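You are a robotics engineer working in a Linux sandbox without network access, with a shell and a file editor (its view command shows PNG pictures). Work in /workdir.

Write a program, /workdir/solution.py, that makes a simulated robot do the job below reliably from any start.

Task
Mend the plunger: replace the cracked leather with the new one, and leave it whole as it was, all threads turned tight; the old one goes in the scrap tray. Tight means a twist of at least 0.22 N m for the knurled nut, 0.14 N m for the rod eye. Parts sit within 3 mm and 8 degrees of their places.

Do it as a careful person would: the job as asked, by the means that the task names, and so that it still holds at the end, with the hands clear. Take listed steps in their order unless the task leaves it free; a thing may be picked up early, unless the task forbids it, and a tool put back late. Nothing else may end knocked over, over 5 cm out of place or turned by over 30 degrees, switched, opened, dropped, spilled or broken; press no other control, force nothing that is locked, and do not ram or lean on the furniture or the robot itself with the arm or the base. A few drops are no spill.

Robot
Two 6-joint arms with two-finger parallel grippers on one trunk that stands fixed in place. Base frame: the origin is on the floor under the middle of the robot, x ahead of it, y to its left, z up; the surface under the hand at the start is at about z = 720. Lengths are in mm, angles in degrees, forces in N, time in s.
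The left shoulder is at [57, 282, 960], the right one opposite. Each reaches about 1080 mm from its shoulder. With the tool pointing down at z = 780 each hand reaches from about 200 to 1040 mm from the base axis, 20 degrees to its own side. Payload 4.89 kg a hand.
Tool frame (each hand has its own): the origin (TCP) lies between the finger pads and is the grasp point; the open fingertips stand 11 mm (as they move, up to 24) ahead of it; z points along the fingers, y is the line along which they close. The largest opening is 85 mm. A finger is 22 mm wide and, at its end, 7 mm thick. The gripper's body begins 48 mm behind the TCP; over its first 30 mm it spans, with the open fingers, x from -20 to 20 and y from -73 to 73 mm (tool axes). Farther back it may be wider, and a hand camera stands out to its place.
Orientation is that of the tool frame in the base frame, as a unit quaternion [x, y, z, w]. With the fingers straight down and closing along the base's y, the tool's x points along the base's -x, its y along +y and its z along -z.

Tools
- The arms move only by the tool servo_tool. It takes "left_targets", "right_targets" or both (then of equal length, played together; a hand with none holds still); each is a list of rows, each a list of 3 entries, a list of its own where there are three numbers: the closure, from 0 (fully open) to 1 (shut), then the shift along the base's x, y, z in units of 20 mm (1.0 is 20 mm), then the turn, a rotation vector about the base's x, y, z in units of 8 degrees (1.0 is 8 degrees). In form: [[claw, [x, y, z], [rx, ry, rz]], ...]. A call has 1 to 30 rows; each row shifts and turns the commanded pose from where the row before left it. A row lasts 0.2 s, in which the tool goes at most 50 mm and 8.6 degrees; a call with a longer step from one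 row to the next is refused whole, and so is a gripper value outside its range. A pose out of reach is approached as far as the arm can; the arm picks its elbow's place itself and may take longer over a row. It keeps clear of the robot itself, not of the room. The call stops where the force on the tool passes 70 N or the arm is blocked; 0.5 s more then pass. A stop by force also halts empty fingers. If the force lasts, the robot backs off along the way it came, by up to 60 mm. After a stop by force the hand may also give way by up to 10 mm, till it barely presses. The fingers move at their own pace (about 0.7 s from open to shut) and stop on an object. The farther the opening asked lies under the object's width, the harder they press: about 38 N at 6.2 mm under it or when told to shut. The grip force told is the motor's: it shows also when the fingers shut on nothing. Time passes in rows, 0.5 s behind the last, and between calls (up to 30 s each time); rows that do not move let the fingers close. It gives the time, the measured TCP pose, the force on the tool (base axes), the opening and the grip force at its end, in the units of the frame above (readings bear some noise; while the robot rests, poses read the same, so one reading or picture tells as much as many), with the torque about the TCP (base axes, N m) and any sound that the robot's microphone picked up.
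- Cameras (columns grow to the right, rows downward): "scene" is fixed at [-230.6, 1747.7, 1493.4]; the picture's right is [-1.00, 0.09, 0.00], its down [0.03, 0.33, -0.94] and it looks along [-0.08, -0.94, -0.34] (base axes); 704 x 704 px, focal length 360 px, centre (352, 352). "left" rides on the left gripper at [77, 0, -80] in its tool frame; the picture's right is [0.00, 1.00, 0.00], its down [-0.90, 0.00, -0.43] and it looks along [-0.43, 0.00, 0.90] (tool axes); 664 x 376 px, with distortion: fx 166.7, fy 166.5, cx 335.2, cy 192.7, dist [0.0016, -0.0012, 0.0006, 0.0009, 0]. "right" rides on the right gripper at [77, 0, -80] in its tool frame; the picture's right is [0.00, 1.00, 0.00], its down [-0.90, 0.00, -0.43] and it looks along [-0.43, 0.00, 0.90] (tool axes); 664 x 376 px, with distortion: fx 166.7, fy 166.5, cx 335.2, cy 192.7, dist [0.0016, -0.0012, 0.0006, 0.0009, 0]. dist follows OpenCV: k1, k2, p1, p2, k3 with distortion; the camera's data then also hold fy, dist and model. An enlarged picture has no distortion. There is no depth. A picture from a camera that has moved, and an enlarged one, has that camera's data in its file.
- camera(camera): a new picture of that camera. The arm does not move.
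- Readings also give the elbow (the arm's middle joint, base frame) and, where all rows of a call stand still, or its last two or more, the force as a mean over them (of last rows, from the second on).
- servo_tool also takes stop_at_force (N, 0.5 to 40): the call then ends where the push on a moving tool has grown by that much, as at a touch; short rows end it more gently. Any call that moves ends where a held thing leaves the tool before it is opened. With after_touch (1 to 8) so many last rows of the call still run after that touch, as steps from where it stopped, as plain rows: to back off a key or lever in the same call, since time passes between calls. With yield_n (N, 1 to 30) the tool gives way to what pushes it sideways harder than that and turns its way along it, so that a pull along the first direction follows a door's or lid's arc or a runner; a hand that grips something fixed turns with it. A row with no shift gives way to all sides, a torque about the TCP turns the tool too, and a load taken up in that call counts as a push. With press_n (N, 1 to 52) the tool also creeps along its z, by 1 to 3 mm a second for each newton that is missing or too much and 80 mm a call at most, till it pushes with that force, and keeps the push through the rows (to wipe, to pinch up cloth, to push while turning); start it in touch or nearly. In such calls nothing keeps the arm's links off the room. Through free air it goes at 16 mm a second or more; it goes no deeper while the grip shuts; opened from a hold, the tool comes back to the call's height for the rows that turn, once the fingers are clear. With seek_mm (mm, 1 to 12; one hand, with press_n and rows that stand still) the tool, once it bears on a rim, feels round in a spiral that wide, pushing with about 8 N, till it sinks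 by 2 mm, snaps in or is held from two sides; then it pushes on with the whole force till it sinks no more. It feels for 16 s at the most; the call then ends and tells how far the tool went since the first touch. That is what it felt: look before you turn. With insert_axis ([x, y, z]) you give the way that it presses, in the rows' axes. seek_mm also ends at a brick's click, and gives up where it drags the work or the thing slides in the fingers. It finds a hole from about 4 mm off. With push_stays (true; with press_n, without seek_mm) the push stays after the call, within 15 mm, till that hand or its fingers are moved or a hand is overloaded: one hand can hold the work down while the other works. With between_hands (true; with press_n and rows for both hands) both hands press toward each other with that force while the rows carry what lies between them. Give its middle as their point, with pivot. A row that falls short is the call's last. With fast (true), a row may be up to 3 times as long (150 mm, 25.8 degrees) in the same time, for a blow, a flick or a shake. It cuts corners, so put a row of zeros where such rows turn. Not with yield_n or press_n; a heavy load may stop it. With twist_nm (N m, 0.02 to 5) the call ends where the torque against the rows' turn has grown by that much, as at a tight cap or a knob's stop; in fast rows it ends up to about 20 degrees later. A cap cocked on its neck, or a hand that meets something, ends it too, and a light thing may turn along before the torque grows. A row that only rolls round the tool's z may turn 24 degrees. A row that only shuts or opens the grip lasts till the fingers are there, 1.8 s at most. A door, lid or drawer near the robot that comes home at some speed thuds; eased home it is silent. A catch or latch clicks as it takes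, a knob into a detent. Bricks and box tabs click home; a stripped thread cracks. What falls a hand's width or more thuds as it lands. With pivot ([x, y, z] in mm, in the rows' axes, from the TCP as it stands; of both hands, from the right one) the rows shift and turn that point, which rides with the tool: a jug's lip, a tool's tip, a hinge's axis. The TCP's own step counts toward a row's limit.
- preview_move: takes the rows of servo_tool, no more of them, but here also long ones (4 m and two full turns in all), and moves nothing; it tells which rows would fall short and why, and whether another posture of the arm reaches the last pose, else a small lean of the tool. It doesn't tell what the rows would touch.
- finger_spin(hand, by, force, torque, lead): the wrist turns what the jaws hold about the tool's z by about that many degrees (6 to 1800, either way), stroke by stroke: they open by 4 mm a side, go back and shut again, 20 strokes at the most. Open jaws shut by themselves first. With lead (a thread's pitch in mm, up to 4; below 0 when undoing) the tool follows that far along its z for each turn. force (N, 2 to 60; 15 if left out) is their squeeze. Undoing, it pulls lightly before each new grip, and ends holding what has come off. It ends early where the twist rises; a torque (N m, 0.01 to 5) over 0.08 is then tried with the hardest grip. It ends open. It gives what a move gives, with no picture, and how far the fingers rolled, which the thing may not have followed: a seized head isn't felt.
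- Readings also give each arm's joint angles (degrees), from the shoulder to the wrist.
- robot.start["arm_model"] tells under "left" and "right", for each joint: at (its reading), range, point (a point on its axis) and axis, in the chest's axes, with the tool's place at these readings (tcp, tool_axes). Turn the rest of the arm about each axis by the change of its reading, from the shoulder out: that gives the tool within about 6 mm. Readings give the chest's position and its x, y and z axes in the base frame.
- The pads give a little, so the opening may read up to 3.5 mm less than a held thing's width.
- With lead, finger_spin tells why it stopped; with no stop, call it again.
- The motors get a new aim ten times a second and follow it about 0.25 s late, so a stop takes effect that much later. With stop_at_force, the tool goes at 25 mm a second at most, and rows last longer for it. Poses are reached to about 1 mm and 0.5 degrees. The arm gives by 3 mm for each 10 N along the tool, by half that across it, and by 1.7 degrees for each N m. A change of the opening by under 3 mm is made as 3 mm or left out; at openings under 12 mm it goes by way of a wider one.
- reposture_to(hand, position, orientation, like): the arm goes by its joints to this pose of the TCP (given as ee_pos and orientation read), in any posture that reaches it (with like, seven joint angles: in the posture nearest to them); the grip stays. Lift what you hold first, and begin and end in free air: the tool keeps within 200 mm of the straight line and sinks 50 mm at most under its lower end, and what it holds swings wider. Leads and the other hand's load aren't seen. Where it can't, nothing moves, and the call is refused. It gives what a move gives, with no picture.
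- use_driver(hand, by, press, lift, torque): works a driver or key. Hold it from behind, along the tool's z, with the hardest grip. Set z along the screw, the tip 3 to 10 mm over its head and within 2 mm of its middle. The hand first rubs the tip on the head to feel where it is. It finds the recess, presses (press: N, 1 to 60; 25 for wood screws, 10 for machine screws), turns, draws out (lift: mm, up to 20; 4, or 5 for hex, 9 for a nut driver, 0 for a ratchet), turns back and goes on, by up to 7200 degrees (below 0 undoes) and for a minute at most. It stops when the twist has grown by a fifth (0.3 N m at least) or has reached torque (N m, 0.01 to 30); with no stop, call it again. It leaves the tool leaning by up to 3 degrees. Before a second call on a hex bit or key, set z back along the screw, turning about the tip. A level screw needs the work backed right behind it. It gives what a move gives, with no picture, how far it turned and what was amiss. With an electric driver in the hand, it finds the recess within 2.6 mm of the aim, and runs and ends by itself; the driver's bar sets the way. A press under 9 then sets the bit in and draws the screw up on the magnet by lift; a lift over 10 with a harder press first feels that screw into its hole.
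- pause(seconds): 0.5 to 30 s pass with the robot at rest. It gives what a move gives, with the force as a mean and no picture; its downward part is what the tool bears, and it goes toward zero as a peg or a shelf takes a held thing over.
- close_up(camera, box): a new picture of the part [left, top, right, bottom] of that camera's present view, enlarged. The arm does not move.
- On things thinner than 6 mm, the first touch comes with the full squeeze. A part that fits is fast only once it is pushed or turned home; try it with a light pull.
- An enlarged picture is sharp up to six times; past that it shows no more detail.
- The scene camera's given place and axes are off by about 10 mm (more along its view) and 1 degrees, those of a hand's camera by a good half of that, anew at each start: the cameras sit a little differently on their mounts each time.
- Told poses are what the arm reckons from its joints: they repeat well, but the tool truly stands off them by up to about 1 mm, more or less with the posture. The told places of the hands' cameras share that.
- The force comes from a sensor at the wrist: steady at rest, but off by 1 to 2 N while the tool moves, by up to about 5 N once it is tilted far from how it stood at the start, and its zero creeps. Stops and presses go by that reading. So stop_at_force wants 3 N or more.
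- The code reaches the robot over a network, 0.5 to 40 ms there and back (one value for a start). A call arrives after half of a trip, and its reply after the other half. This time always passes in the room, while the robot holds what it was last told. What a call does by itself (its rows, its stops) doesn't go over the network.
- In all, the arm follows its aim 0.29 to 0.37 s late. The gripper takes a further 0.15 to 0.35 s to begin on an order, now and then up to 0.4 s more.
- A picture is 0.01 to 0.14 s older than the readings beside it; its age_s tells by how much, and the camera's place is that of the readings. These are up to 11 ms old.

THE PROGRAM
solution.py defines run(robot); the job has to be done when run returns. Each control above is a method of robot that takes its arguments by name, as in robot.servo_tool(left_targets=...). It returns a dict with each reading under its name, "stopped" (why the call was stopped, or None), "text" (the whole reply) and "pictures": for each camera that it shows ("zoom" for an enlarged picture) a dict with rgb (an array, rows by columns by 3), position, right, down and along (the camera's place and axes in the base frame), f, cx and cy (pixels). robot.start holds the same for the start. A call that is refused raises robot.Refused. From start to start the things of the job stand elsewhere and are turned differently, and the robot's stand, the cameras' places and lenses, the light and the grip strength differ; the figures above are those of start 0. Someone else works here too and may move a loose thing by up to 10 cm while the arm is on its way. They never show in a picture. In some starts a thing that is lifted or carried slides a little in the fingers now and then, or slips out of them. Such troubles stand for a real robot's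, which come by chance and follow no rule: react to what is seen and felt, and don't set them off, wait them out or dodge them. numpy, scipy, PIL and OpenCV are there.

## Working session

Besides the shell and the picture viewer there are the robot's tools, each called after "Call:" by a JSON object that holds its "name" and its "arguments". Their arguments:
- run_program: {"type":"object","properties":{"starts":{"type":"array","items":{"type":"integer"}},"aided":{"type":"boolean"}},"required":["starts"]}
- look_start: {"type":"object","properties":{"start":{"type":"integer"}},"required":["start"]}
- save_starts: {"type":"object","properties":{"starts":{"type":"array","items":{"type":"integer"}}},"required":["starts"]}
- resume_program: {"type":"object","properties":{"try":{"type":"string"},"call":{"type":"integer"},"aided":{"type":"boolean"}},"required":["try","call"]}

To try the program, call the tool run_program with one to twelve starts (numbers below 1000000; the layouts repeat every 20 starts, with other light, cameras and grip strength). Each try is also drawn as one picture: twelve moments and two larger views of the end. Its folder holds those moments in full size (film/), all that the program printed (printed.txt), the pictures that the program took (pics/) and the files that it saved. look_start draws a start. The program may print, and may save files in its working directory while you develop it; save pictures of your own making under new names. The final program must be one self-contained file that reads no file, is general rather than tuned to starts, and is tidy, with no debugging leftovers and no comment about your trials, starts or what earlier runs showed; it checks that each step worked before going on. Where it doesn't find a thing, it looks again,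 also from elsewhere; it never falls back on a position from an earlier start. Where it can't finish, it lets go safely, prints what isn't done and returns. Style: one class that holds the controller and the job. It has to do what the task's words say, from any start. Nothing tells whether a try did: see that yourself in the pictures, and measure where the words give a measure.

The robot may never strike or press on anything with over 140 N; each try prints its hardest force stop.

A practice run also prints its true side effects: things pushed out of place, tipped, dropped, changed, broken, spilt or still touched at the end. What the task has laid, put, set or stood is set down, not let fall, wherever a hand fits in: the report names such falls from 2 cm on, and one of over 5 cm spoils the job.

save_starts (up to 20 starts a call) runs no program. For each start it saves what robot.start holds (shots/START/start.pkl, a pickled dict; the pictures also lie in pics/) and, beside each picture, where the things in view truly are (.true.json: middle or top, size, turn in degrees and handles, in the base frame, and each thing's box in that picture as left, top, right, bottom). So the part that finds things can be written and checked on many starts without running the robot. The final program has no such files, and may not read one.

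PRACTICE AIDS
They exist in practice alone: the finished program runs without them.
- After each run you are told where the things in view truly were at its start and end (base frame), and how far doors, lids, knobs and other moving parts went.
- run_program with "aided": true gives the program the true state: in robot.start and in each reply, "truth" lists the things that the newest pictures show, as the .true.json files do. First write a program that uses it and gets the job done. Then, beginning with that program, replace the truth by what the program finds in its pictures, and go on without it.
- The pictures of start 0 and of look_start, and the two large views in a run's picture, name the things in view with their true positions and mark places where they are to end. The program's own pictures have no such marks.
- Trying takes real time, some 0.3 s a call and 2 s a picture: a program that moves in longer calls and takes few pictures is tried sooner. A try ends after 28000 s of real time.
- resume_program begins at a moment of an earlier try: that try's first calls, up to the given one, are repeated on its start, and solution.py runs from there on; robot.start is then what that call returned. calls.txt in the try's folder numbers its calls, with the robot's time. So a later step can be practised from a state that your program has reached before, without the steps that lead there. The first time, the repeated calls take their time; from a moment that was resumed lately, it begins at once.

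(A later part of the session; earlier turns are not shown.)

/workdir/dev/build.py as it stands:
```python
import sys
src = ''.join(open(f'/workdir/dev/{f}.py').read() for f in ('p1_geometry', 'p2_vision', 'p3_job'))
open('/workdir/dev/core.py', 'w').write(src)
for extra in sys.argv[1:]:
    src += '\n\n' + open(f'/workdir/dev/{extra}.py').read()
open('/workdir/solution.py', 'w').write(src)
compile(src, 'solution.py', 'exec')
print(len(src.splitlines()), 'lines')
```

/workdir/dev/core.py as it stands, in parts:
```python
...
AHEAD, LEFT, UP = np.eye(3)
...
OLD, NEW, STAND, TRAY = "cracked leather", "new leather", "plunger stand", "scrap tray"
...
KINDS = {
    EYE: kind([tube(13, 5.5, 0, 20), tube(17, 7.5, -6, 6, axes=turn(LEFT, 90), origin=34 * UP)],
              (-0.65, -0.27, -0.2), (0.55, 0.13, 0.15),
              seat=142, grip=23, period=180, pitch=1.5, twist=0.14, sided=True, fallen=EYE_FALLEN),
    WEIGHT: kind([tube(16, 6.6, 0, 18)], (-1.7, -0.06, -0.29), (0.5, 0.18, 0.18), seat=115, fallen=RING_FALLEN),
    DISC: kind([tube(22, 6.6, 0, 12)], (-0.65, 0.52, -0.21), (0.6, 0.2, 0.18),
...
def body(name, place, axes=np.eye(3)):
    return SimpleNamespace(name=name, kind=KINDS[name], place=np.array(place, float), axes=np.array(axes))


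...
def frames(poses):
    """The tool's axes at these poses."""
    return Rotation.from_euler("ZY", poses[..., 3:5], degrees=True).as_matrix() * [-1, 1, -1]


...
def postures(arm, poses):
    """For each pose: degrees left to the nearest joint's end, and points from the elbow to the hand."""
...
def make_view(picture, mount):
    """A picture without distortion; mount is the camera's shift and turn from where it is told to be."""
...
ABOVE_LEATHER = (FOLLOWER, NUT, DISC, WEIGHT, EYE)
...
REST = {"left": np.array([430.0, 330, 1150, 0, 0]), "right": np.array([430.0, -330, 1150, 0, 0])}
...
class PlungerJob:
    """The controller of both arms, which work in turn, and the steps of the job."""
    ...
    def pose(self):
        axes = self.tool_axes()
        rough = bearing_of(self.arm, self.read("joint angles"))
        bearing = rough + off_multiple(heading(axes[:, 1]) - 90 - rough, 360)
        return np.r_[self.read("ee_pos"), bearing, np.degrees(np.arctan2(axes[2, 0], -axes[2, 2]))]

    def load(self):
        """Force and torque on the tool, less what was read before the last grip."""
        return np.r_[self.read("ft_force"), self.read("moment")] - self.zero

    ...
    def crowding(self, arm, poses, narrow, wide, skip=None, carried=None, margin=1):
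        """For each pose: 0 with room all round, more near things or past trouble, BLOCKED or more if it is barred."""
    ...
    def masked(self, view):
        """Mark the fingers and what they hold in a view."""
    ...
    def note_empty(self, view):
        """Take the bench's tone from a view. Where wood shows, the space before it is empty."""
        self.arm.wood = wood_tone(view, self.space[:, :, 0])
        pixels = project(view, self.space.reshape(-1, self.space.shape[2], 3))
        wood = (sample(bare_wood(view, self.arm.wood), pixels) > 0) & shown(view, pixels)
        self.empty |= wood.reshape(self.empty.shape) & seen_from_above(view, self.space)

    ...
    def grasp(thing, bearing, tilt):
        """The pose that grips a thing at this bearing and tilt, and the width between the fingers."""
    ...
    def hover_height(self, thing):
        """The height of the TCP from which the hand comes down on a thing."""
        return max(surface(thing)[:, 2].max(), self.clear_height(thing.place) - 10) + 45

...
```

```bash
cd /workdir && cut -c1-220 runs/019_start14/log.txt | head -80; cat runs/019_start14/printed.txt; cat dev/mock.py
```

```text
   1.7     travel>glide l 4 [-87.7, 114.8, 11.1, 0.0, 0.0, 0.0] -> [430.1, 330.1, 1150.4, -0.0, -0.1] F [0.7, -0.4, 1.0] M [0.06, 0.11, -0.01] op 85.1 0.0 
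   1.7   guess plunger stand #1 n 9 score [0.54, 0.47, 0.43] colour 0.15 at [737.0, 74.4, 720.0] OK cpu 1.4
   1.7   guess plunger stand #2 n 9 score [0.35, 0.34, 0.32] colour 0.36 at [267.9, -125.3, 720.0] REJECTED cpu 0.8
   1.7   guess plunger stand #3 n 9 score [0.34, 0.27, 0.25] colour 0.38 at [651.3, -247.2, 720.0] REJECTED cpu 1.2
   1.7   guess plunger stand #4 n 9 score [0.23, 0.2, 0.19] colour 0.33 at [490.4, 216.8, 720.0] REJECTED cpu 1.2
   9.0     travel>glide r 8 [169.7, 298.5, -68.2, -0.1, 3.0, 0.1] -> [683.9, 75.6, 1035.5, -0.1, 3.0] F [0.0, 0.3, -0.1] M [-0.03, -0.02, 0.02] op 85.1 0.0 
  12.7     travel>glide r 14 [65.2, -37.2, -86.9, 5.6, -3.9, 110.1] -> [749.1, 37.2, 949.3, 110.3, -5.1] F [0.3, 0.4, 0.7] M [-0.06, 0.02, 0.02] op 85.1 0.0 
  19.1     travel>glide r 28 [-18.1, 18.0, 22.8, -0.0, 12.2, -220.3] -> [732.7, 54.6, 972.0, -110.1, 20.1] F [0.0, 0.4, 0.6] M [-0.07, -0.04, 0.0] op 85.1 0.0 
  23.0     travel>glide r 15 [-80.7, 20.8, -35.0, -30.3, -21.4, 110.0] -> [651.5, 75.0, 937.2, 0.1, -22.8] F [0.5, -0.3, 0.1] M [0.05, 0.03, 0.04] op 85.1 0.0 
  23.0   fit calibrate plunger stand 0.79 moved [13.0, -5.6, -0.3] err [-0.1, -1.2, -0.3] slant 0.0/0 [-4.2431, 1.6182, -3.8771, -0.0175, -0.0057, 0.0066]
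  23.0   fit calibrate plunger stand 0.79 moved [0.0, 0.0, 0.0] err [-0.1, -1.1, -0.2] slant 0.0/0 [-4.2241, 1.5232, -3.9654, -0.0179, -0.0058, 0.0066]
  23.0   fit calibrate plunger stand 0.79 moved [-0.0, -0.0, 0.0] err [-0.1, -1.2, -0.0] slant 0.0/0 [-4.1977, 1.5742, -4.2103, -0.0181, -0.0059, 0.0068]
  28.1     travel>glide r 4 [3.0, -5.0, 105.3, -0.0, 25.8, -0.1] -> [654.2, 70.3, 1042.2, 0.1, 2.7] F [-0.4, -0.2, 0.1] M [0.04, -0.05, -0.01] op 85.1 0.0 
  28.1   guess scrap tray #17 n 9 score [0.5, 0.47, 0.4] colour 0.99 err [2.6, 8.6, 0.5] slant 0.0/0 OK cpu 0.9
  28.1   guess scrap tray #18 n 9 score [0.38, 0.18, 0.17] colour 0.59 err [-208.8, 482.8, 0.5] slant 0.0/0 REJECTED cpu 0.7
  28.1   guess scrap tray #19 n 9 score [0.29, 0.27, 0.27] colour 0.56 err [-166.4, 890.0, 0.5] slant 0.0/0 REJECTED cpu 0.8
  28.1   guess scrap tray #20 n 9 score [0.23, 0.23, 0.22] colour 0.43 err [-114.3, 710.9, 0.5] slant 0.0/0 REJECTED cpu 0.8
  28.1   guess new leather #21 n 34 score [0.13, 0.13, 0.12] colour 0.44 err [5.3, 115.0, 9.0] slant 90.0/0 REJECTED cpu 2.0
  28.1   guess new leather #22 n 34 score [0.24, 0.22, 0.21] colour 0.48 err [-52.4, 88.2, 0.0] slant 180.0/0 REJECTED cpu 1.9
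  28.1   guess new leather #23 n 34 score [0.36, 0.35, 0.33] colour 0.56 err [33.8, -1.1, 9.0] slant 90.0/0 REJECTED cpu 1.8
  28.1   guess new leather #24 n 34 score [0.56, 0.5, 0.49] colour 0.24 err [59.3, 368.7, 9.0] slant 90.0/0 OK cpu 3.5
  42.1     travel>glide r 2 [-18.3, -69.1, 3.4, -0.0, 2.3, -0.1] -> [636.3, 1.7, 1045.3, -0.2, 5.0] F [0.4, 1.0, 0.0] M [-0.13, 0.07, 0.03] op 85.1 0.1 
  42.1   guess new leather #25 n 34 score [0.45, 0.43, 0.39] colour 0.41 err [-41.2, 12.1, 9.0] slant 90.0/0 REJECTED cpu 2.3
  42.1   guess new leather #26 n 34 score [0.25, 0.25, 0.25] colour 0.68 err [-69.8, -138.8, 9.0] slant 90.0/0 REJECTED cpu 2.3
  42.1   guess new leather #27 n 34 score [0.42, 0.4, 0.39] colour 0.38 err [2.4, -18.8, 19.0] slant 90.0/0 REJECTED cpu 3.0
  42.1   guess new leather #28 n 34 score [0.23, 0.23, 0.22] colour 0.38 err [-201.8, -291.8, 9.0] slant 90.0/0 REJECTED cpu 2.0
  53.8     travel>glide r 5 [-200.4, -0.5, 0.3, -0.2, -0.0, 0.2] -> [435.7, 0.3, 1045.9, -0.2, 5.2] F [0.8, 0.3, 1.1] M [-0.03, 0.09, 0.02] op 85.1 0.1 
  53.8   guess new leather #29 n 34 score [0.7, 0.6, 0.55] colour 0.36 err [8.8, 6.7, -10.0] slant 0.0/0 OK cpu 2.0
  59.5     travel>glide r 9 [200.1, 293.5, -182.3, -0.0, -10.2, 0.0] -> [635.5, 294.1, 863.2, -0.0, -5.2] F [0.2, 0.5, -0.3] M [-0.05, -0.01, 0.0] op 85.1 0.1 
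  59.5   guess new leather #30 n 36 score [0.69, 0.69, 0.54] colour 0.20 err [0.1, -1.0, 0.0] slant 0.0/0 OK cpu 4.5
  59.5   guess new leather #31 n 2 score [0.76, 0.6] colour 0.20 err [-0.2, -1.1, 0.0] slant 0.0/0 OK cpu 0.2
  59.5 PLAN new leather bench ('right', [0.53, -89.94, 35.0, 35.0]) cpu 1.2
  59.5 FAILED the right hand has no free way
  59.5 TROUBLE the right hand has no free way []
  67.5     let_go>open_to r 1 [0.0, 0.0, 0.0, 0.0, 0.0, 0.0] -> [635.8, 294.2, 863.1, -0.0, -5.2] F [0.2, -0.3, -0.2] M [0.04, 0.0, 0.01] op 85.1 0.0 
  67.5 END
FAILED InterruptedError('the right hand has no free way') [-85.0, 217.0, 20.0] 0 81.0
"""Crude offline stand-in for the robot: only for finding logic errors."""
import pickle, json, sys, re, types, numpy as np, cv2
from scipy.spatial.transform import Rotation as Rot
src = open('/workdir/dev/core.py').read()
src = src.replace("return SimpleNamespace(edges=edges, contains=contains,", "return SimpleNamespace(mesh=('l', outline, axes, origin), edges=edges, contains=contains,")
src = src.replace("return SimpleNamespace(edges=lambda eye:", "return SimpleNamespace(mesh=('b', outline, half, 0), edges=lambda eye:")
src = src.replace("    wrist = tcp +", "    postures.joints = arm.at + change\n    wrist = tcp +")
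C = types.ModuleType('core'); exec(compile(src, 'core.py', 'exec'), C.__dict__)
UP = C.UP; WOOD = np.array([4.86, .31, .45])
def rgb_of(t):
    m, a, b = t; g = m + (b - a) / 3
    return np.exp([g + a, g, g - b]) - 12
def quads(piece):
    k, o, a, org = piece.mesh; Q = []
    for p, q in zip(o, np.roll(o, -1, 0)):
        n = int(np.linalg.norm(q - p) / 6) + 1
        for u, v in zip(np.linspace(p, q, n + 1), np.linspace(p, q, n + 1)[1:]):
            if k == 'l':
                t = np.linspace(0, 2 * np.pi, 33); ring = lambda w: np.c_[w[0] * np.cos(t), w[0] * np.sin(t), np.full(33, w[1])] @ a.T + org
                A, B = ring(u), ring(v); Q += list(np.stack([A[:-1], A[1:], B[1:], B[:-1]], 1))
            elif q is not o[0] and not np.allclose(q, o[0]):
                c = np.array([[1, 1], [-1, 1], [-1, -1], [1, -1], [1, 1]]); ring = lambda w: np.c_[c * (a - w[0]), np.full(5, w[1])]
                A, B = ring(u), ring(v); Q += list(np.stack([A[:-1], A[1:], B[1:], B[:-1]], 1))
    if k == 'b': Q.append(np.c_[np.array([[1, 1], [-1, 1], [-1, -1], [1, -1]]) * (a - o[-1, 0]), np.full(4, o[-1, 1])])
    return np.array(Q)
MESH = {n: [quads(p) for p in k.pieces] for n, k in C.KINDS.items()}
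class Refused(Exception): pass
class Fake:
    Refused = Refused
    def __init__(s, start, seed=0, slip=0., move=0.):
        s.rng = np.random.default_rng(seed); s.slip, s.mv = slip, move
        d = pickle.load(open(f'/workdir/shots/{start}/start.pkl', 'rb')); T = {}
        for c in ('left', 'right', 'scene'):
            for t in json.load(open(f'/workdir/shots/{start}/pics/000_{c}.true.json'))['things']: T[t['name']] = t
        S = np.r_[T['cracked leather']['centre'][:2], 720.]; yaw = T['cracked leather']['yaw']; s.S = S
        s.th = {C.STAND: C.body(C.STAND, S, C.turn(UP, yaw + 90))}
        for n in (C.OLD, *C.ABOVE_LEATHER): s.th[n] = C.body(n, S + UP * C.KINDS[n].seat, C.turn(UP, yaw + 90))
        s.th[C.NEW] = C.body(C.NEW, np.r_[T['new leather']['centre'][:2], 730.]); s.board = s.th[C.NEW].place.copy()
        s.th[C.TRAY] = C.body(C.TRAY, np.r_[T['scrap tin']['top'][:2], 720.], C.turn(UP, T['scrap tin']['yaw']))
        sg = -np.sign(yaw); s.leaf = S + sg * np.array([250, -310, 0]); s.sg = sg
        s.thread = {C.EYE: 0., C.NUT: 0.}
        s.arms = {h: C.make_arm(h, d) for h in ('left', 'right')}
        s.p = {h: np.array(d[h + '_ee_pos']) for h in s.arms}; s.R = {h: Rot.from_quat(d[h + '_orientation']).as_matrix() for h in s.arms}
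        s.az = {h: 0. for h in s.arms}; s.op = {h: 85. for h in s.arms}; s.held = {h: None for h in s.arms}
        s.F = {h: np.zeros(6) for h in s.arms}; s.t = 0; s.calls = 0; s.pics = 0; s.wind = 0; s.events = []
        s.mount = {h: np.r_[s.rng.normal(0, 3.5, 3), s.rng.normal(0, .008, 3)] for h in s.arms}
        s.start = dict(d, **s.reply()); s.start['pictures'] = {h: s.camera(h)['pictures'][h] for h in s.arms}
    def pose(s, h): R = s.R[h]; return np.r_[s.p[h], s.az[h], np.degrees(np.arctan2(R[2, 0], -R[2, 2]))]
    def reply(s, stopped=None):
        r = dict(stopped=stopped, text='', t=round(s.t, 1))
        for h in s.arms:
            spare, _ = C.postures(s.arms[h], s.pose(h)[None]); q = C.postures.joints[0]
            if spare[0] < -0.5: s.note('OUT OF REACH', h, s.pose(h).round(), q.round())
            r.update({h + '_ee_pos': s.p[h].round(1).tolist(), h + '_orientation': Rot.from_matrix(s.R[h]).as_quat().round(4).tolist(), h + '_opening': s.op[h],
                      h + '_ft_force': s.F[h][:3].tolist(), h + '_moment': s.F[h][3:].tolist(), h + '_joint angles': np.insert(q, 2, 0).tolist(), h + '_finger_force': 20 * bool(s.held[h])})
        return r
    def note(s, *a): s.events.append(a); print('   [mock %.0f]' % s.t, *a)
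    def floor(s, t):
        if C.apart(t.place, s.S) < 4 and C.slant(t.axes) < 8 and t.place[2] > 760:
            if t.name in s.thread: return t.place[2]
            return 720 + t.kind.seat + 6 * t.kind.pitch
        m = C.middle(t)
        if C.apart(m, s.S) < 22: return 874
        on = lambda n: np.all(np.abs((m - s.th[n].place) @ s.th[n].axes)[:2] < C.KINDS[n].skin.max(0)[:2])
        return 720 + max(24 * on(C.STAND), 4 * on(C.TRAY), 10 * (C.apart(m, s.board) < 55))
    def drop(s, t, slip):
        fall = C.lowest(t) - s.floor(t)
        if fall > 3 and not slip: s.note('FALL', t.name, round(fall, 1))
        if C.apart(t.place, s.S) < 4 and C.lowest(t) > 760 and C.slant(t.axes) < 8: t.place[2] -= fall; return
        axes, spot = t.axes, C.middle(t)
        if t.name == C.EYE and C.slant(axes) > 60:
            flat = abs(axes[2, 0]) > .7; axes = C.turn(UP, C.heading(axes[:, 2]) + 90 * (not flat)) @ t.kind.fallen[1 - flat][0]
        if fall > 60:
            axes = C.turn(UP, s.rng.uniform(0, 360)) @ [np.eye(3), *[f for f, _ in t.kind.fallen] * 2][s.rng.integers(1 + 2 * len(t.kind.fallen))]
            for k in range(100):
                spot = C.middle(t) + s.rng.normal(0, 20 + k, 3); e = np.abs(spot - s.S)[:2] - [55, 65]
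                if (e.max() > t.kind.size or (e.max() < -8 and C.apart(spot, s.S) > 20 + t.kind.size)) and all(o is t or o.name == C.STAND or o.place[2] > 760 or C.apart(spot, C.middle(o)) > o.kind.size + t.kind.size for o in s.th.values()): break
        n = C.laid(t.name, axes, np.r_[spot[:2], 720]); t.place, t.axes = n.place, n.axes; t.place[2] += s.floor(t) - 720
        if slip: s.note('SLIP', t.name, 'to', C.middle(t).round(), 'slant', round(C.slant(t.axes)))
    def servo_tool(s, left_targets=None, right_targets=None, stop_at_force=None, twist_nm=None, pivot=None, **kw):
        h = 'left' if left_targets else 'right'; rows = left_targets or right_targets; s.calls += 1; s.t += .5
        assert 1 <= len(rows) <= 30; json.dumps([rows, pivot]); m0 = s.F[h][5]
        for claw, d, w in rows:
            d, w = np.array(d) * 20, np.array(w) * 8; s.t += max(.2, np.linalg.norm(d) / 25 if stop_at_force else 0)
            pure = np.linalg.norm(np.cross(w, s.R[h][:, 2])) < .4 and np.linalg.norm(d) < 1
            if np.linalg.norm(d) > 50 or np.linalg.norm(w) > (24 if pure else 8.6): raise Refused('row too long %s %s' % (d, w))
            want = 85 * (1 - claw); H = s.held[h]
            if abs(want - s.op[h]) > 3 and not (H and want < s.op[h]) and not np.any(d) and not np.any(w): s.t += .9
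            if H and want > s.op[h]:
                s.held[h] = None; s.F[h][:] = 0; s.wind = 0; t = H[0]; H = None
                if t.name not in s.thread: s.drop(t, False)
            if not H:
                if want < s.op[h] - 1:
                    for t in s.th.values():
                        L = (C.surface(t) - s.p[h]) @ s.R[h]; tip = C.fingertip(12 if t.name == C.EYE else min(np.ptp(t.kind.skin[:, 0]), 60))
                        L = L[(np.abs(L[:, 0]) < 11) & (L[:, 2] < tip - 1) & (L[:, 2] > tip - 38) & (np.abs(L[:, 1]) < s.op[h] / 2)]
                        if t.kind.seat and len(L) > 8 and np.ptp(L[:, 1]) > want:
                            if t.name == C.EYE and C.slant(t.axes) < 10:
                                a = C.off_multiple(C.heading(s.R[h][:, 1]) - C.heading(t.axes[:, 0]), 180); t.axes = C.turn(UP, a) @ t.axes
                                if t.name in s.thread: s.thread[t.name] += a
                                want = 12.
                            else: want = round(float(np.ptp(L[:, 1])), 1)
                            if t.name not in s.thread: t.place = t.place - s.R[h][:, 1] * ((C.middle(t) - s.p[h]) @ s.R[h][:, 1])
                            H = s.held[h] = [t, (t.place - s.p[h]) @ s.R[h], s.R[h].T @ t.axes]; break
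                s.op[h] = want
            Q = C.turn(w, 1); old = s.p[h].copy()
            if pivot is not None: pv = np.array(pivot); d = d + pv - Q @ pv; pivot = Q @ pv
            s.p[h] = s.p[h] + d; s.R[h] = Q @ s.R[h]; s.az[h] += C.off_multiple(C.heading(s.R[h][:, 1]) - 90 - s.az[h], 360)
            if H:
                t = H[0]; goal = s.p[h] + s.R[h] @ H[1]; k = t.kind
                if t.name not in s.thread and k.pitch and C.apart(goal, s.S) < 3.5 and goal[2] < 720 + k.seat + 6 * k.pitch + .01 and goal[2] > 790 and w[2] < -1: s.thread[t.name] = 2160.
                if t.name in s.thread:
                    a = s.thread[t.name] + w[2] - s.wind; s.wind = max(-a, 0); s.thread[t.name] = a = max(a, 0)
                    t.place = s.S + UP * (k.seat + a / 360 * k.pitch); t.axes = s.R[h] @ H[2]
                    s.F[h][2] = 2.3 * (t.place[2] - goal[2]); s.F[h][5] = (max(1 - a / 20, 0) * k.twist / .6 + .2 * s.wind + .02) if w[2] <= 0 else 0
                    if a > 2160: del s.thread[t.name]
                    if twist_nm and w[2] < 0 and s.F[h][5] - m0 > twist_nm: return s.reply('torque grew')
                    continue
                t.place, t.axes = goal, s.R[h] @ H[2]; pen = s.floor(t) - C.lowest(t); s.F[h][2] = 2.3 * max(pen, 0) - .8
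                if pen > 0:
                    if stop_at_force and d[2] < 0: s.p[h][2] += pen; t.place[2] += pen; s.F[h][2] = 0; return s.reply('force')
                    if pen > 4: s.note('RAM', t.name, pen, t.place.round())
                    t.place[2] += pen
                elif pen < -15 and s.rng.random() < s.slip * np.linalg.norm(d) / 300:
                    s.held[h] = None; s.op[h] = 0; s.drop(t, True); return s.reply('the held thing left the tool')
            elif s.mv and s.rng.random() < s.mv * np.linalg.norm(d) / 1000:
                loose = [t for t in s.th.values() if t.name != C.STAND and t.place[2] < 740 and t.name != C.OLD and (t.name != C.TRAY or s.th[C.OLD].place[2] > 760)]
                if loose:
                    t = min(loose, key=lambda t: C.apart(t.place, s.p[h]))
                    for _ in range(30):
                        q = t.place + np.r_[s.rng.uniform(-70, 70, 2), 0]
                        if np.linalg.norm(q - s.p[h]) > 100 and q[0] > 400 and all(o is t or o.place[2] > 760 or C.apart(q, o.place) > min(o.kind.size, 90) + t.kind.size + 10 for o in s.th.values()) and not np.all(np.abs(q - s.leaf)[:2] < np.array([100, 210]) + t.kind.size):
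                            t.place = q
                            if t.name != C.TRAY: t.place[2] += s.floor(t) - C.lowest(t)
                            s.note('MOVED', t.name, q.round()); break
            for t in s.th.values():
                if H and t is H[0] or np.linalg.norm(C.middle(t) - s.p[h]) > 260: continue
                L = (C.surface(t) - s.p[h]) @ s.R[h]; L[:, 1] = np.abs(L[:, 1])
                g = [C.box_gaps(L, lo, hi) for lo, hi, _ in C.hand_boxes(s.op[h], s.op[h])]
                if min(g) < -.3:
                    if stop_at_force and d[2] < 0: s.p[h] = old; s.note('touch', t.name, int(np.argmin(g))); return s.reply('force')
                    s.note('HIT', t.name, np.round(g, 1), s.pose(h).round())
        return s.reply()
    def render(s, h, f, cx, cy):
        a = s.arms[h]; E0, A0 = s.p[h] + s.R[h] @ a.camera_place, s.R[h] @ a.camera_axes
        E, A = E0 + A0 @ s.mount[h][:3], A0 @ Rot.from_rotvec(s.mount[h][3:]).as_matrix(); s.pics += 1
        im = np.zeros((376 * 2, 664 * 2, 3), np.uint8); im[:] = (130, 60, 45)
        def draw(Q, col, sort=True):
            N = C.unit(np.cross(Q[:, 2] - Q[:, 0], Q[:, 3] - Q[:, 1])); P = (Q - E) @ A; sh = .8 + .3 * (N @ [.3, .3, .9])
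            ok = (P[..., 2].min(1) > 5) & ((((Q[:, 0] - E) * N).sum(1) < 0) | (not sort))
            U = ((P[..., :2] / np.maximum(P[..., 2:], 1) * f + [cx, cy] + .5) * 2 - .5) * 16; ok &= np.abs(U).max((1, 2)) < 3e6
            col = np.broadcast_to(col, (len(Q), 3))
            for i in (np.argsort(-np.linalg.norm(P.mean(1), axis=1)) if sort else range(len(Q))):
                if ok[i]: cv2.fillConvexPoly(im, U[i].astype(np.int32), np.clip(col[i] * (sh[i] if sort else 1), 0, 255).tolist(), 8, 4)
        def flat(x0, x1, y0, y1, z, n=1):
            X, Y = np.linspace(x0, x1, n + 1), np.linspace(y0, y1, n + 1)
            return np.array([[[X[i], Y[j], z], [X[i + 1], Y[j], z], [X[i + 1], Y[j + 1], z], [X[i], Y[j + 1], z]] for i in range(n) for j in range(n)])
        draw(flat(330, 1060, s.S[1] - 580, s.S[1] + 580, 720, 20), rgb_of(WOOD), False)
        draw(flat(s.board[0] - 50, s.board[0] + 50, s.board[1] - 50, s.board[1] + 50, 730), rgb_of(WOOD + [.12, 0, 0]), False)
        L = flat(s.leaf[0] - 96, s.leaf[0] + 96, s.leaf[1] - 210, s.leaf[1] + 210, 721, 8); draw(L, (225, 215, 200), False)
        L[..., 2] = 853 + s.sg * (L[..., 0] - s.leaf[0]) * 265 / 193; draw(L, (235, 225, 205), False)
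        Qs, cs = [], []
        for t in s.th.values():
            for i, Q in enumerate(MESH[t.name]):
                col = rgb_of(WOOD + (C.KINDS[C.FOLLOWER].colour if t.name == C.STAND and i == 2 else t.kind.colour)); Q = Q @ t.axes.T + t.place
                if t.kind.pieces[i].mesh[0] == 'b': draw(Q[-1:], col * 1.07, False); draw(Q[:-1], col)
                else: Qs.append(Q); cs.append(np.tile(col, (len(Q), 1)))
        draw(np.concatenate(Qs), np.concatenate(cs))
        for lo, hi, _ in C.hand_boxes(s.op[h], s.op[h])[:3]:
            for sd in (-1, 1):
                P = (C.box_corners(lo, hi) * [1, sd, 1] @ s.R[h].T + s.p[h] - E) @ A
                cv2.fillConvexPoly(im, cv2.convexHull(((P[:, :2] / P[:, 2:] * f + [cx, cy]) * 2).astype(np.int32)), (25, 25, 28))
        im = np.clip(cv2.resize(im, (664, 376), interpolation=cv2.INTER_AREA) + s.rng.normal(0, 1, (376, 664, 3)), 0, 255).astype(np.uint8)
        return dict(rgb=im, position=E0, right=A0[:, 0], down=A0[:, 1], along=A0[:, 2], f=f, cx=cx, cy=cy)
    def camera(s, camera):
        K = s.arms[camera].lens; return dict(pictures={camera: s.render(camera, K[0, 0], K[0, 2], K[1, 2])})
    def close_up(s, camera, box):
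        K = s.arms[camera].lens; l, t, r, b = box; assert r > l and b > t; k = min(6, 664 / (r - l), 376 / (b - t))
        return dict(pictures=dict(zoom=s.render(camera, K[0, 0] * k, 332 + (K[0, 2] - (l + r) / 2) * k, 188 + (K[1, 2] - (t + b) / 2) * k)))
    def verdict(s):
        ok = all(C.apart(s.th[n].place, s.S) < 3 and abs(s.th[n].place[2] - 720 - C.KINDS[n].seat) < 2 and C.slant(s.th[n].axes) < 8 for n in (C.NEW, *C.ABOVE_LEATHER))
        ok &= all(s.thread.get(n, 99) < 3 for n in (C.EYE, C.NUT)) and C.apart(C.middle(s.th[C.OLD]), s.th[C.TRAY].place) < 40
        return 'ok' if ok else 'FAILED', 't', round(s.t), 'calls', s.calls, 'pics', s.pics, 'ring', round(C.heading(s.th[C.EYE].axes[:, 0]))
if __name__ == '__main__':
    import time, os
    a = sys.argv[1:]; slip = float(os.environ.get('SLIP', 0)); mv = float(os.environ.get('MOVE', 0))
    class J(C.PlungerJob):
        def plan(s, name, goal):
            p = super().plan(name, goal)
            if os.environ.get('V'): print('%5.0f plan' % s.robot.t, name, goal, p and (p.arm.side, round(p.cost, 2), round(p.bearing), p.tilt, round(p.end)))
            return p
        def match(s, views, guess, reach):
            r = super().match(views, guess, reach)
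            if os.environ.get('V') == '2': print('      match', guess.name, round(r, 2), (guess.place - s.robot.th[guess.name].place).round(1), round(C.slant(guess.axes)))
            return r
    for n in a:
        t0 = time.time(); r = Fake(int(n) % 20, int(n), slip, mv); j = J(r); j.mend(); print('START', n, *r.verdict(), 'real', round(time.time() - t0), flush=True)
```

```bash
cd /workdir && ls runs/019_start14 runs/019_start14/pics | head -90; head -50 runs/019_start14/calls.txt | cut -c1-200; cat runs/019_start14/pics/$(ls runs/019_start14/pics | grep json | head -1)
```

```text
runs/019_start14:
calls.txt
film
film.png
log.txt
ov_001_guess_stand.jpg
ov_002_guess_stand.jpg
ov_003_guess_stand.jpg
ov_004_guess_stand.jpg
ov_005_calibrate_stand.jpg
ov_006_calibrate_stand.jpg
ov_007_calibrate_stand.jpg
ov_008_calibrate_stand.jpg
ov_009_calibrate_stand.jpg
ov_010_calibrate_stand.jpg
ov_011_calibrate_stand.jpg
ov_012_calibrate_stand.jpg
ov_013_calibrate_stand.jpg
ov_014_calibrate_stand.jpg
ov_015_calibrate_stand.jpg
ov_016_calibrate_stand.jpg
ov_017_guess_tray.jpg
ov_018_guess_tray.jpg
ov_019_guess_tray.jpg
ov_020_guess_tray.jpg
ov_021_guess_leather.jpg
ov_022_guess_leather.jpg
ov_023_guess_leather.jpg
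ov_024_guess_leather.jpg
ov_025_guess_leather.jpg
ov_026_guess_leather.jpg
ov_027_guess_leather.jpg
ov_028_guess_leather.jpg
ov_029_guess_leather.jpg
ov_030_guess_leather.jpg
ov_031_guess_leather.jpg
pics
printed.txt
solution.py

runs/019_start14/pics:
000_left.json
000_left.png
000_right.json
000_right.png
000_scene.json
000_scene.png
002_right.json
002_right.png
003_zoom.json
003_zoom.png
004_zoom.json
004_zoom.png
005_zoom.json
005_zoom.png
006_zoom.json
006_zoom.png
009_right.json
009_right.png
010_zoom.json
010_zoom.png
013_right.json
013_right.png
014_zoom.json
014_zoom.png
017_right.json
017_right.png
018_zoom.json
018_zoom.png
020_right.json
020_right.png
021_zoom.json
021_zoom.png
024_right.json
024_right.png
025_zoom.json
025_zoom.png
026_zoom.json
026_zoom.png
027_zoom.json
027_zoom.png
028_zoom.json
028_zoom.png
029_right.json
029_right.png
030_zoom.json
030_zoom.png
031_zoom.json
031_zoom.png
033_zoom.json
1 1.7 s servo_tool
2 1.8 s camera
3 1.9 s close_up
4 3.3 s close_up
5 4.2 s close_up
6 5.3 s close_up
7 9.0 s servo_tool
8 9.0 s camera
9 9.1 s close_up
10 12.7 s servo_tool
11 12.7 s camera
12 12.8 s close_up
13 19.1 s servo_tool
14 19.1 s camera
15 19.2 s close_up
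16 23.0 s servo_tool
17 23.0 s camera
18 23.1 s close_up
19 28.1 s servo_tool
20 28.1 s camera
21 28.3 s close_up
22 29.1 s close_up
23 29.9 s close_up
24 30.7 s close_up
25 31.6 s camera
26 31.7 s close_up
27 33.7 s close_up
28 35.6 s close_up
29 37.5 s close_up
30 42.1 s servo_tool
31 42.1 s camera
32 42.3 s close_up
33 44.6 s close_up
34 46.9 s close_up
35 50.0 s close_up
36 53.8 s servo_tool
37 53.8 s camera
38 53.9 s close_up
39 59.5 s servo_tool
40 59.5 s camera
41 59.5 s close_up
42 64.0 s close_up
43 64.2 s camera
44 66.6 s camera
45 67.5 s servo_tool
{"position": [439.5, 215.1, 1218.1], "right": [0.0016, 1.0, -0.0005], "down": [0.9033, -0.0012, 0.429], "along": [0.429, -0.0012, -0.9033], "f": 166.7, "cx": 335.2, "cy": 192.7, "fy": 166.5, "dist": [0.0016, -0.0012, 0.0006, 0.0009, 0], "model": "radial", "age_s": 0.04}
```

```bash
cd /workdir && python3 dev/build.py && cat > dev/t16.py <<'E'
"""Rebuild the state of 019_start14 and see what bars the way."""
import sys, glob, json, pickle, numpy as np
from PIL import Image
sys.path.insert(0, 'dev')
from core import *
import core
st = pickle.load(open('shots/14/start.pkl', 'rb'))
class R: start = st
j = PlungerJob(R); j.arm = j.arms[0]; j.arm.mount[:] = [-4.1977, 1.5742, -4.2103, -0.0181, -0.0059, 0.0068]
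def setpose(p, op=85):
    j.state = dict(j.state); j.state['right_ee_pos'] = list(p[:3]); j.state['right_orientation'] = Rotation.from_matrix(frames(np.array(p, float))).as_quat(); j.state['right_opening'] = op
for f in sorted(glob.glob('runs/019_start14/pics/*_right.json')):
    d = json.load(open(f)); d['rgb'] = np.array(Image.open(f[:-4] + 'png').convert('RGB'))
    A = np.column_stack([d['right'], d['down'], d['along']]); T = A @ j.arm.camera_axes.T
    j.state = dict(j.state); j.state['right_orientation'] = Rotation.from_matrix(T).as_quat(); j.state['right_ee_pos'] = d['position'] - T @ j.arm.camera_place
    j.note_empty(j.masked(make_view(d, j.arm.mount)))
S = np.array([750, 69, 720.]); j.things[STAND] = body(STAND, S)
for n in (OLD, *ABOVE_LEATHER): j.things[n] = body(n, S + UP * KINDS[n].seat)
j.things[NEW] = body(NEW, S + [-85, 217, 10]); j.board = j.things[NEW].place.copy()
start = np.array([635.5, 294.1, 863.2, 0, -5.2]); pose, w = j.grasp(j.things[NEW], -90, 35); goal = np.r_[pose[:2], j.hover_height(j.things[NEW]), pose[3:]]
print(goal)
for up in (0, 60, 150, 240):
    c = np.array([start, start, goal, goal]); c[1:3, 2] = np.maximum(c[1:3, 2], min(start[2], goal[2]) + up)
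    path = np.vstack([np.linspace(p, q, int(np.abs(q - p).max() / 12) + 1) for p, q in zip(c, c[1:])])
    print(up, j.crowding(j.arm, path, 72, 85, margin=2).round(1))
solid = np.logical_and.accumulate(~j.empty, axis=2); H = solid.sum(2) * 20
np.set_printoptions(linewidth=250)
print(j.space[0, 40:62, 0, 1]); 
for i in range(5, 30): print(j.space[i, 0, 0, 0], H[i, 40:62])
path = np.linspace(start, goal, 9); sp, L = postures(j.arm, path); print(sp.round(), L[:, [0, 7, 10, 12, 14]].round().reshape(9, -1))
print(postures(j.arms[1], REST['left'][None])[1].round())
E
python3 dev/t16.py
```

```text
1343 lines
[665.         281.00012518 805.99990871 -90.          35.        ]
0 [0.2 0.2 inf inf inf inf 0.  0.  0.  0. ]
60 [0.2 0.2 inf inf inf inf 0.  0.  0.  0.  0.  0.  0.  0.  0. ]
150 [0.2 inf inf inf inf inf inf inf inf inf inf inf inf 0.2 0.  0.  0.  0.
 0.  0.  0.  0.  0.  0.  0.  0.  0.  0.  0. ]
240 [0.2 inf inf inf inf inf inf inf inf inf inf inf inf inf inf inf inf inf
 inf inf inf inf 0.1 0.  0.  0.  0.  0.  0.  0.  0.  0.  0.  0.  0.  0.
 0.  0.  0.  0.  0.  0.  0.  0.  0. ]
[ 80. 100. 120. 140. 160. 180. 200. 220. 240. 260. 280. 300. 320. 340. 360. 380. 400. 420. 440. 460. 480. 500.]
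380.0 [  0   0   0   0   0   0   0   0   0   0   0   0   0   0 100  60  40  60  20   0   0   0]
400.0 [  0   0   0   0   0   0  20  20  20  20  20  20  20 260 240 200 180 140 140 140 160 140]
420.0 [  0   0   0   0   0   0  40  60  60  80  80 300 300 300 300 300 280 300 300 300 300 300]
440.0 [  0   0   0   0   0   0  60 140 120 300 300 300 300 300 300 300 300 300 300  60  60  40]
460.0 [  0   0   0   0   0   0 160 300 300 300 300 300 300 300 300 300 120 100 100 300 300 300]
480.0 [  0   0   0   0   0   0 220 220 300 300 300 300 300 300 160 140 300 300 300 300 300 300]
500.0 [  0   0   0   0   0   0 180 180 180 180 180 220 200 300 300 300 280 260 300 280 260 300]
520.0 [  0   0   0   0   0   0 140 140 140 140 140 140 140 140 140 240 240 220 220 200 200 300]
540.0 [  0   0   0   0   0   0 100 100 100 100 100 100 100 100 100 100 100 100 160 160 160 140]
560.0 [  0   0   0   0   0   0  60  60  60  60  60  60  60  60  40  40  40  60  60  60  60 100]
580.0 [ 0  0  0  0  0  0  0  0  0  0  0  0  0  0  0  0  0  0  0  0 20 20]
600.0 [0 0 0 0 0 0 0 0 0 0 0 0 0 0 0 0 0 0 0 0 0 0]
620.0 [0 0 0 0 0 0 0 0 0 0 0 0 0 0 0 0 0 0 0 0 0 0]
640.0 [0 0 0 0 0 0 0 0 0 0 0 0 0 0 0 0 0 0 0 0 0 0]
660.0 [ 0  0  0  0  0  0  0  0  0  0 60 40 20  0  0  0  0  0  0  0  0  0]
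680.0 [ 0  0  0  0  0  0  0  0  0  0  0 40 20  0  0  0  0  0  0  0  0  0]
700.0 [100  80  40   0   0   0   0   0   0   0   0   0   0   0   0   0   0   0   0   0   0   0]
720.0 [100  80  40  20   0   0   0   0   0   0   0   0   0   0   0   0   0   0   0   0   0   0]
740.0 [160  80  40  20   0   0   0   0   0   0   0   0   0   0   0   0   0   0   0   0   0   0]
760.0 [180  80  60  20   0   0   0   0   0   0   0   0   0   0   0   0   0   0   0   0   0   0]
780.0 [100  60  60   0   0   0   0   0   0   0   0   0   0   0   0   0   0   0   0   0   0   0]
800.0 [60 40 40  0  0  0  0  0  0  0  0  0  0  0  0  0  0  0  0  0  0  0]
820.0 [0 0 0 0 0 0 0 0 0 0 0 0 0 0 0 0 0 0 0 0 0 0]
840.0 [0 0 0 0 0 0 0 0 0 0 0 0 0 0 0 0 0 0 0 0 0 0]
860.0 [0 0 0 0 0 0 0 0 0 0 0 0 0 0 0 0 0 0 0 0 0 0]
[ 5. -1. -1. -1. -9. 10. 23. 33. 42.] [[ 381. -103. 1098.  629.  133. 1098.  541.  225. 1098.  614.  294. 1104.  623.  294. 1005.]
 [ 397. -101. 1056.  648.  129. 1097.  562.  222. 1097.  636.  291. 1098.  636.  290.  998.]
 [ 411. -105.  984.  657.  109. 1090.  574.  205. 1090.  652.  274. 1088.  643.  275.  988.]
 [ 417. -117. 1032.  678.   99. 1085.  597.  197. 1085.  675.  261. 1080.  660.  270.  981.]
 [ 424. -128. 1041.  694.   82. 1072.  615.  182. 1072.  694.  244. 1069.  676.  262.  972.]
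 [ 420. -146. 1089.  695.   56. 1053.  619.  158. 1053.  700.  217. 1055.  681.  246.  961.]
 [ 416. -162. 1113.  688.   29. 1030.  615.  133. 1030.  697.  190. 1040.  681.  229.  949.]
 [ 411. -175. 1127.  675.    4. 1001.  604.  109. 1001.  685.  164. 1023.  675.  213.  936.]
 [ 406. -182. 1132.  658.  -15.  968.  587.   91.  968.  665.  142. 1004.  665.  199.  922.]]
[[[ -24.  403. 1367.]
  [  25.  408. 1370.]
  [  73.  414. 1374.]
  [ 122.  420. 1378.]
  [ 170.  426. 1381.]
  [ 219.  432. 1385.]
  [ 267.  438. 1388.]
  [ 316.  444. 1392.]
  [ 321.  402. 1392.]
  [ 326.  360. 1392.]
  [ 331.  318. 1392.]
  [ 380.  324. 1392.]
  [ 430.  330. 1392.]
  [ 430.  330. 1342.]
  [ 430.  330. 1292.]]]
```

```bash
cd /workdir && grep -h 'guess' runs/01[34]*/log.txt | grep -v 'stand\|tray' | awk '{for(i=1;i<=NF;i++) if($i=="score"){s=$(i+1); gsub(/[\[\],]/,"",s); if (s+0<0.66 && s+0>0.44) print}}' | cut -c1-170; grep -v '^ *[0-9.]*     ' runs/019_start19/log.txt | tail -32 | cut -c1-200
```

```text
  32.6   guess new leather #18 n 36 score [0.55, 0.54, 0.41] colour 0.93 err [-0.6, 0.1, 0.0] slant 0.0/0 OK cpu 4.9
 421.5   guess new leather #68 n 2 score [0.53, 0.5] colour 0.94 err [0.3, 0.9, -1.6] slant 1.0/0 OK cpu 0.3
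 459.8   guess follower ring #76 n 1 score [0.63] colour 0.49 err [-2.0, 0.4, 0.0] slant 0.0/0 OK cpu 0.1
 651.3   guess valve disc #90 n 1 score [0.59] colour 0.98 err [-1.3, -0.3, 0.0] slant 0.0/0 OK cpu 0.2
 686.9   guess valve weight #97 n 1 score [0.6] colour 0.98 err [-0.8, -0.3, 0.0] slant 0.0/0 OK cpu 0.1
  23.3   guess new leather #17 n 34 score [0.57, 0.55, 0.48] colour 0.57 err [0.7, 1.1, -0.1] slant 0.3/0 OK cpu 3.7
  23.3   guess new leather #19 n 34 score [0.48, 0.47, 0.47] colour 0.46 err [1.6, 338.2, 19.0] slant 90.0/0 REJECTED cpu 2.9
 484.1   guess knurled nut #76 n 9 score [0.46, 0.44, 0.4] colour 0.31 err [49.7, -230.3, 10.5] slant 90.0/0 REJECTED cpu 0.7
  29.7   guess new leather #16 n 36 score [0.61, 0.61, 0.5] colour 0.90 err [0.6, -0.5, 0.0] slant 0.0/0 OK cpu 6.0
 472.9   guess knurled nut #72 n 9 score [0.56, 0.55, 0.54] colour 0.27 err [-204.3, -133.1, 10.5] slant 90.0/0 OK cpu 0.4
 603.3   guess valve disc #82 n 1 score [0.6] colour 0.96 err [-0.1, -1.7, 0.0] slant 0.0/0 OK cpu 0.1
 430.1   guess new leather #56 n 2 score [0.46, 0.0] colour 0.50 err [-14.0, 34.9, -10.0] slant 0.0/0 OK cpu 0.2
  34.8   guess new leather #19 n 36 score [0.59, 0.58, 0.45] colour 0.90 err [0.1, -1.2, 0.0] slant 0.0/0 OK cpu 5.9
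 398.4   guess new leather #57 n 2 score [0.61, 0.52] colour 0.76 err [-0.1, -1.1, 0.0] slant 0.0/0 OK cpu 0.4
 484.3   guess follower ring #74 n 10 score [0.65, 0.64, 0.35] colour 0.31 err [0.5, -1.0, 0.0] slant 0.0/0 OK cpu 1.2
 489.4   guess follower ring #75 n 1 score [0.62] colour 0.19 err [0.7, -0.2, 0.0] slant 0.0/0 OK cpu 0.2
 862.8   guess cracked leather #120 n 1 score [0.52] colour 0.57 err [0.0, -0.6, 0.0] slant 0.0/0 OK cpu 0.1
  28.9   guess new leather #23 n 34 score [0.56, 0.49, 0.49] colour 0.27 err [56.8, 354.2, 19.0] slant 90.0/0 OK cpu 3.7
  44.6   guess new leather #25 n 34 score [0.54, 0.53, 0.44] colour 0.25 err [-61.3, 9.5, 9.0] slant 90.0/0 OK cpu 2.7
  44.6   guess new leather #27 n 34 score [0.59, 0.42, 0.41] colour 0.31 err [2.1, -0.3, -0.2] slant 0.3/0 OK cpu 3.6
  57.4   guess new leather #29 n 36 score [0.6, 0.6, 0.47] colour 0.31 err [0.4, -0.8, 0.0] slant 0.0/0 OK cpu 6.0
 724.5   guess valve weight #98 n 1 score [0.64] colour 0.94 err [-0.8, -0.6, 0.0] slant 0.0/0 OK cpu 0.1
  31.4   guess new leather #16 n 36 score [0.61, 0.61, 0.48] colour 0.96 err [-0.2, -0.7, 0.0] slant 0.0/0 OK cpu 6.2
 358.9   guess follower ring #44 n 1 score [0.65] colour 0.43 err [0.2, -1.1, 0.0] slant 0.0/0 OK cpu 0.1
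 410.0   guess new leather #54 n 2 score [0.6, 0.53] colour 0.87 err [-0.9, -0.8, 0.0] slant 0.0/0 OK cpu 0.4
 452.9   guess follower ring #62 n 1 score [0.64] colour 0.43 err [-0.5, -1.1, 0.0] slant 0.0/0 OK cpu 0.1
 476.2   guess knurled nut #68 n 1 score [0.64] colour 0.93 err [-1.8, -0.0, 0.0] slant 0.0/0 OK cpu 0.1
 634.7   guess valve disc #75 n 1 score [0.6] colour 0.92 err [-0.3, 0.8, -1.6] slant 2.4/0 OK cpu 0.2
  31.3   guess new leather #16 n 36 score [0.61, 0.6, 0.46] colour 0.93 err [0.5, 1.0, 0.0] slant 0.0/0 OK cpu 4.0
 395.4   guess new leather #54 n 2 score [0.58, 0.54] colour 0.88 err [0.4, 0.8, 0.0] slant 0.0/0 OK cpu 0.3
 633.1   guess valve weight #84 n 1 score [0.64] colour 0.92 err [1.3, 0.0, 0.0] slant 0.0/0 OK cpu 0.1
 400.3   guess plunger stand #90 n 1 score [0.58] colour 0.99 err [-1.4, 0.4, 0.0] slant 0.0/0 OK cpu 0.1
 400.3   guess plunger stand #91 n 9 score [0.48, 0.38, 0.33] colour 0.97 err [-11.7, 0.5, 0.0] slant 0.0/0 OK cpu 1.4
 400.3   guess plunger stand #92 n 9 score [0.13, 0.09, 0.09] colour 0.02 err [-168.1, -168.4, 0.0] slant 0.0/0 REJECTED cpu 1.3
 400.3   guess new leather #93 n 9 score [0.46, 0.29, 0.24] colour 0.53 err [-7.9, 59.5, 50.5] slant 0.0/0 OK cpu 0.6
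 400.3 PLAN new leather bench ('right', [1.16, -89.46, -44.0, -44.0]) cpu 1.9
 411.5   guess plunger stand #94 n 1 score [0.66] colour 0.71 err [-0.6, -2.6, 0.0] slant 0.0/0 OK cpu 0.1
 421.6 TROUBLE the fingers missed the new leather [('new leather', [658.0, -179.0, 754.0], 0)]
 430.8   guess plunger stand #95 n 1 score [0.61] colour 0.97 err [0.0, 0.3, 0.0] slant 0.0/0 OK cpu 0.2
 430.8   guess plunger stand #96 n 9 score [0.49, 0.38, 0.35] colour 0.95 err [-11.6, 0.4, 0.0] slant 0.0/0 OK cpu 0.9
 430.8   guess plunger stand #97 n 9 score [0.13, 0.09, 0.09] colour 0.02 err [-167.0, -168.4, 0.0] slant 0.0/0 REJECTED cpu 1.0
 430.8   guess new leather #98 n 9 score [0.49, 0.29, 0.25] colour 0.44 err [-8.0, 59.4, 51.0] slant 0.0/0 OK cpu 0.6
 430.8 PLAN new leather bench ('right', [1.07, 15.63, 48.0, 48.0]) cpu 1.9
 438.7   guess plunger stand #99 n 1 score [0.62] colour 0.92 err [0.6, 0.0, 0.0] slant 0.0/0 OK cpu 0.1
 448.8 TROUBLE the fingers missed the new leather [('new leather', [658.0, -179.0, 754.0], 0)]
 457.6   guess plunger stand #100 n 1 score [0.6] colour 0.97 err [0.1, 0.5, 0.0] slant 0.0/0 OK cpu 0.1
 457.6   guess plunger stand #101 n 9 score [0.48, 0.35, 0.35] colour 0.97 err [-11.7, 0.2, 0.0] slant 0.0/0 OK cpu 1.5
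 457.6   guess plunger stand #102 n 9 score [0.13, 0.1, 0.09] colour 0.02 err [-169.5, -168.5, 0.0] slant 0.0/0 REJECTED cpu 0.9
 457.6   guess new leather #103 n 9 score [0.47, 0.31, 0.24] colour 0.49 err [-8.0, 59.5, 51.1] slant 0.0/0 OK cpu 0.6
 457.6 PLAN new leather bench ('right', [1.13, 165.91, -44.0, -44.0]) cpu 2.1
 470.5   guess plunger stand #104 n 1 score [0.59] colour 0.95 err [0.7, 0.2, 0.0] slant 0.0/0 OK cpu 0.1
 470.5   guess plunger stand #105 n 9 score [0.38, 0.36, 0.3] colour 0.86 err [39.2, 2.5, 0.0] slant 0.0/0 REJECTED cpu 1.2
 480.9 TROUBLE the fingers missed the new leather [('new leather', [658.0, -179.0, 754.0], 0)]
 494.3   guess plunger stand #106 n 1 score [0.59] colour 0.99 err [0.0, 0.7, 0.0] slant 0.0/0 OK cpu 0.2
 494.3   guess plunger stand #107 n 9 score [0.5, 0.36, 0.34] colour 0.98 err [-11.5, 0.9, 0.0] slant 0.0/0 OK cpu 1.5
 494.3   guess plunger stand #108 n 9 score [0.13, 0.09, 0.09] colour 0.02 err [-168.3, -167.9, 0.0] slant 0.0/0 REJECTED cpu 1.2
 494.3   guess new leather #109 n 9 score [0.47, 0.33, 0.25] colour 0.49 err [-7.9, 59.5, 51.0] slant 0.0/0 OK cpu 0.7
 494.3 PLAN new leather bench ('right', [1.18, -58.68, 48.0, 48.0]) cpu 2.2
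 505.9   guess plunger stand #110 n 1 score [0.72] colour 0.87 err [0.6, -1.1, 0.0] slant 0.0/0 OK cpu 0.1
 514.7 TROUBLE the fingers missed the new leather [('new leather', [658.0, -179.0, 754.0], 0)]
 520.8 FAILED it has been tried too often
 520.8 TROUBLE it has been tried too often []
 521.7 END
```

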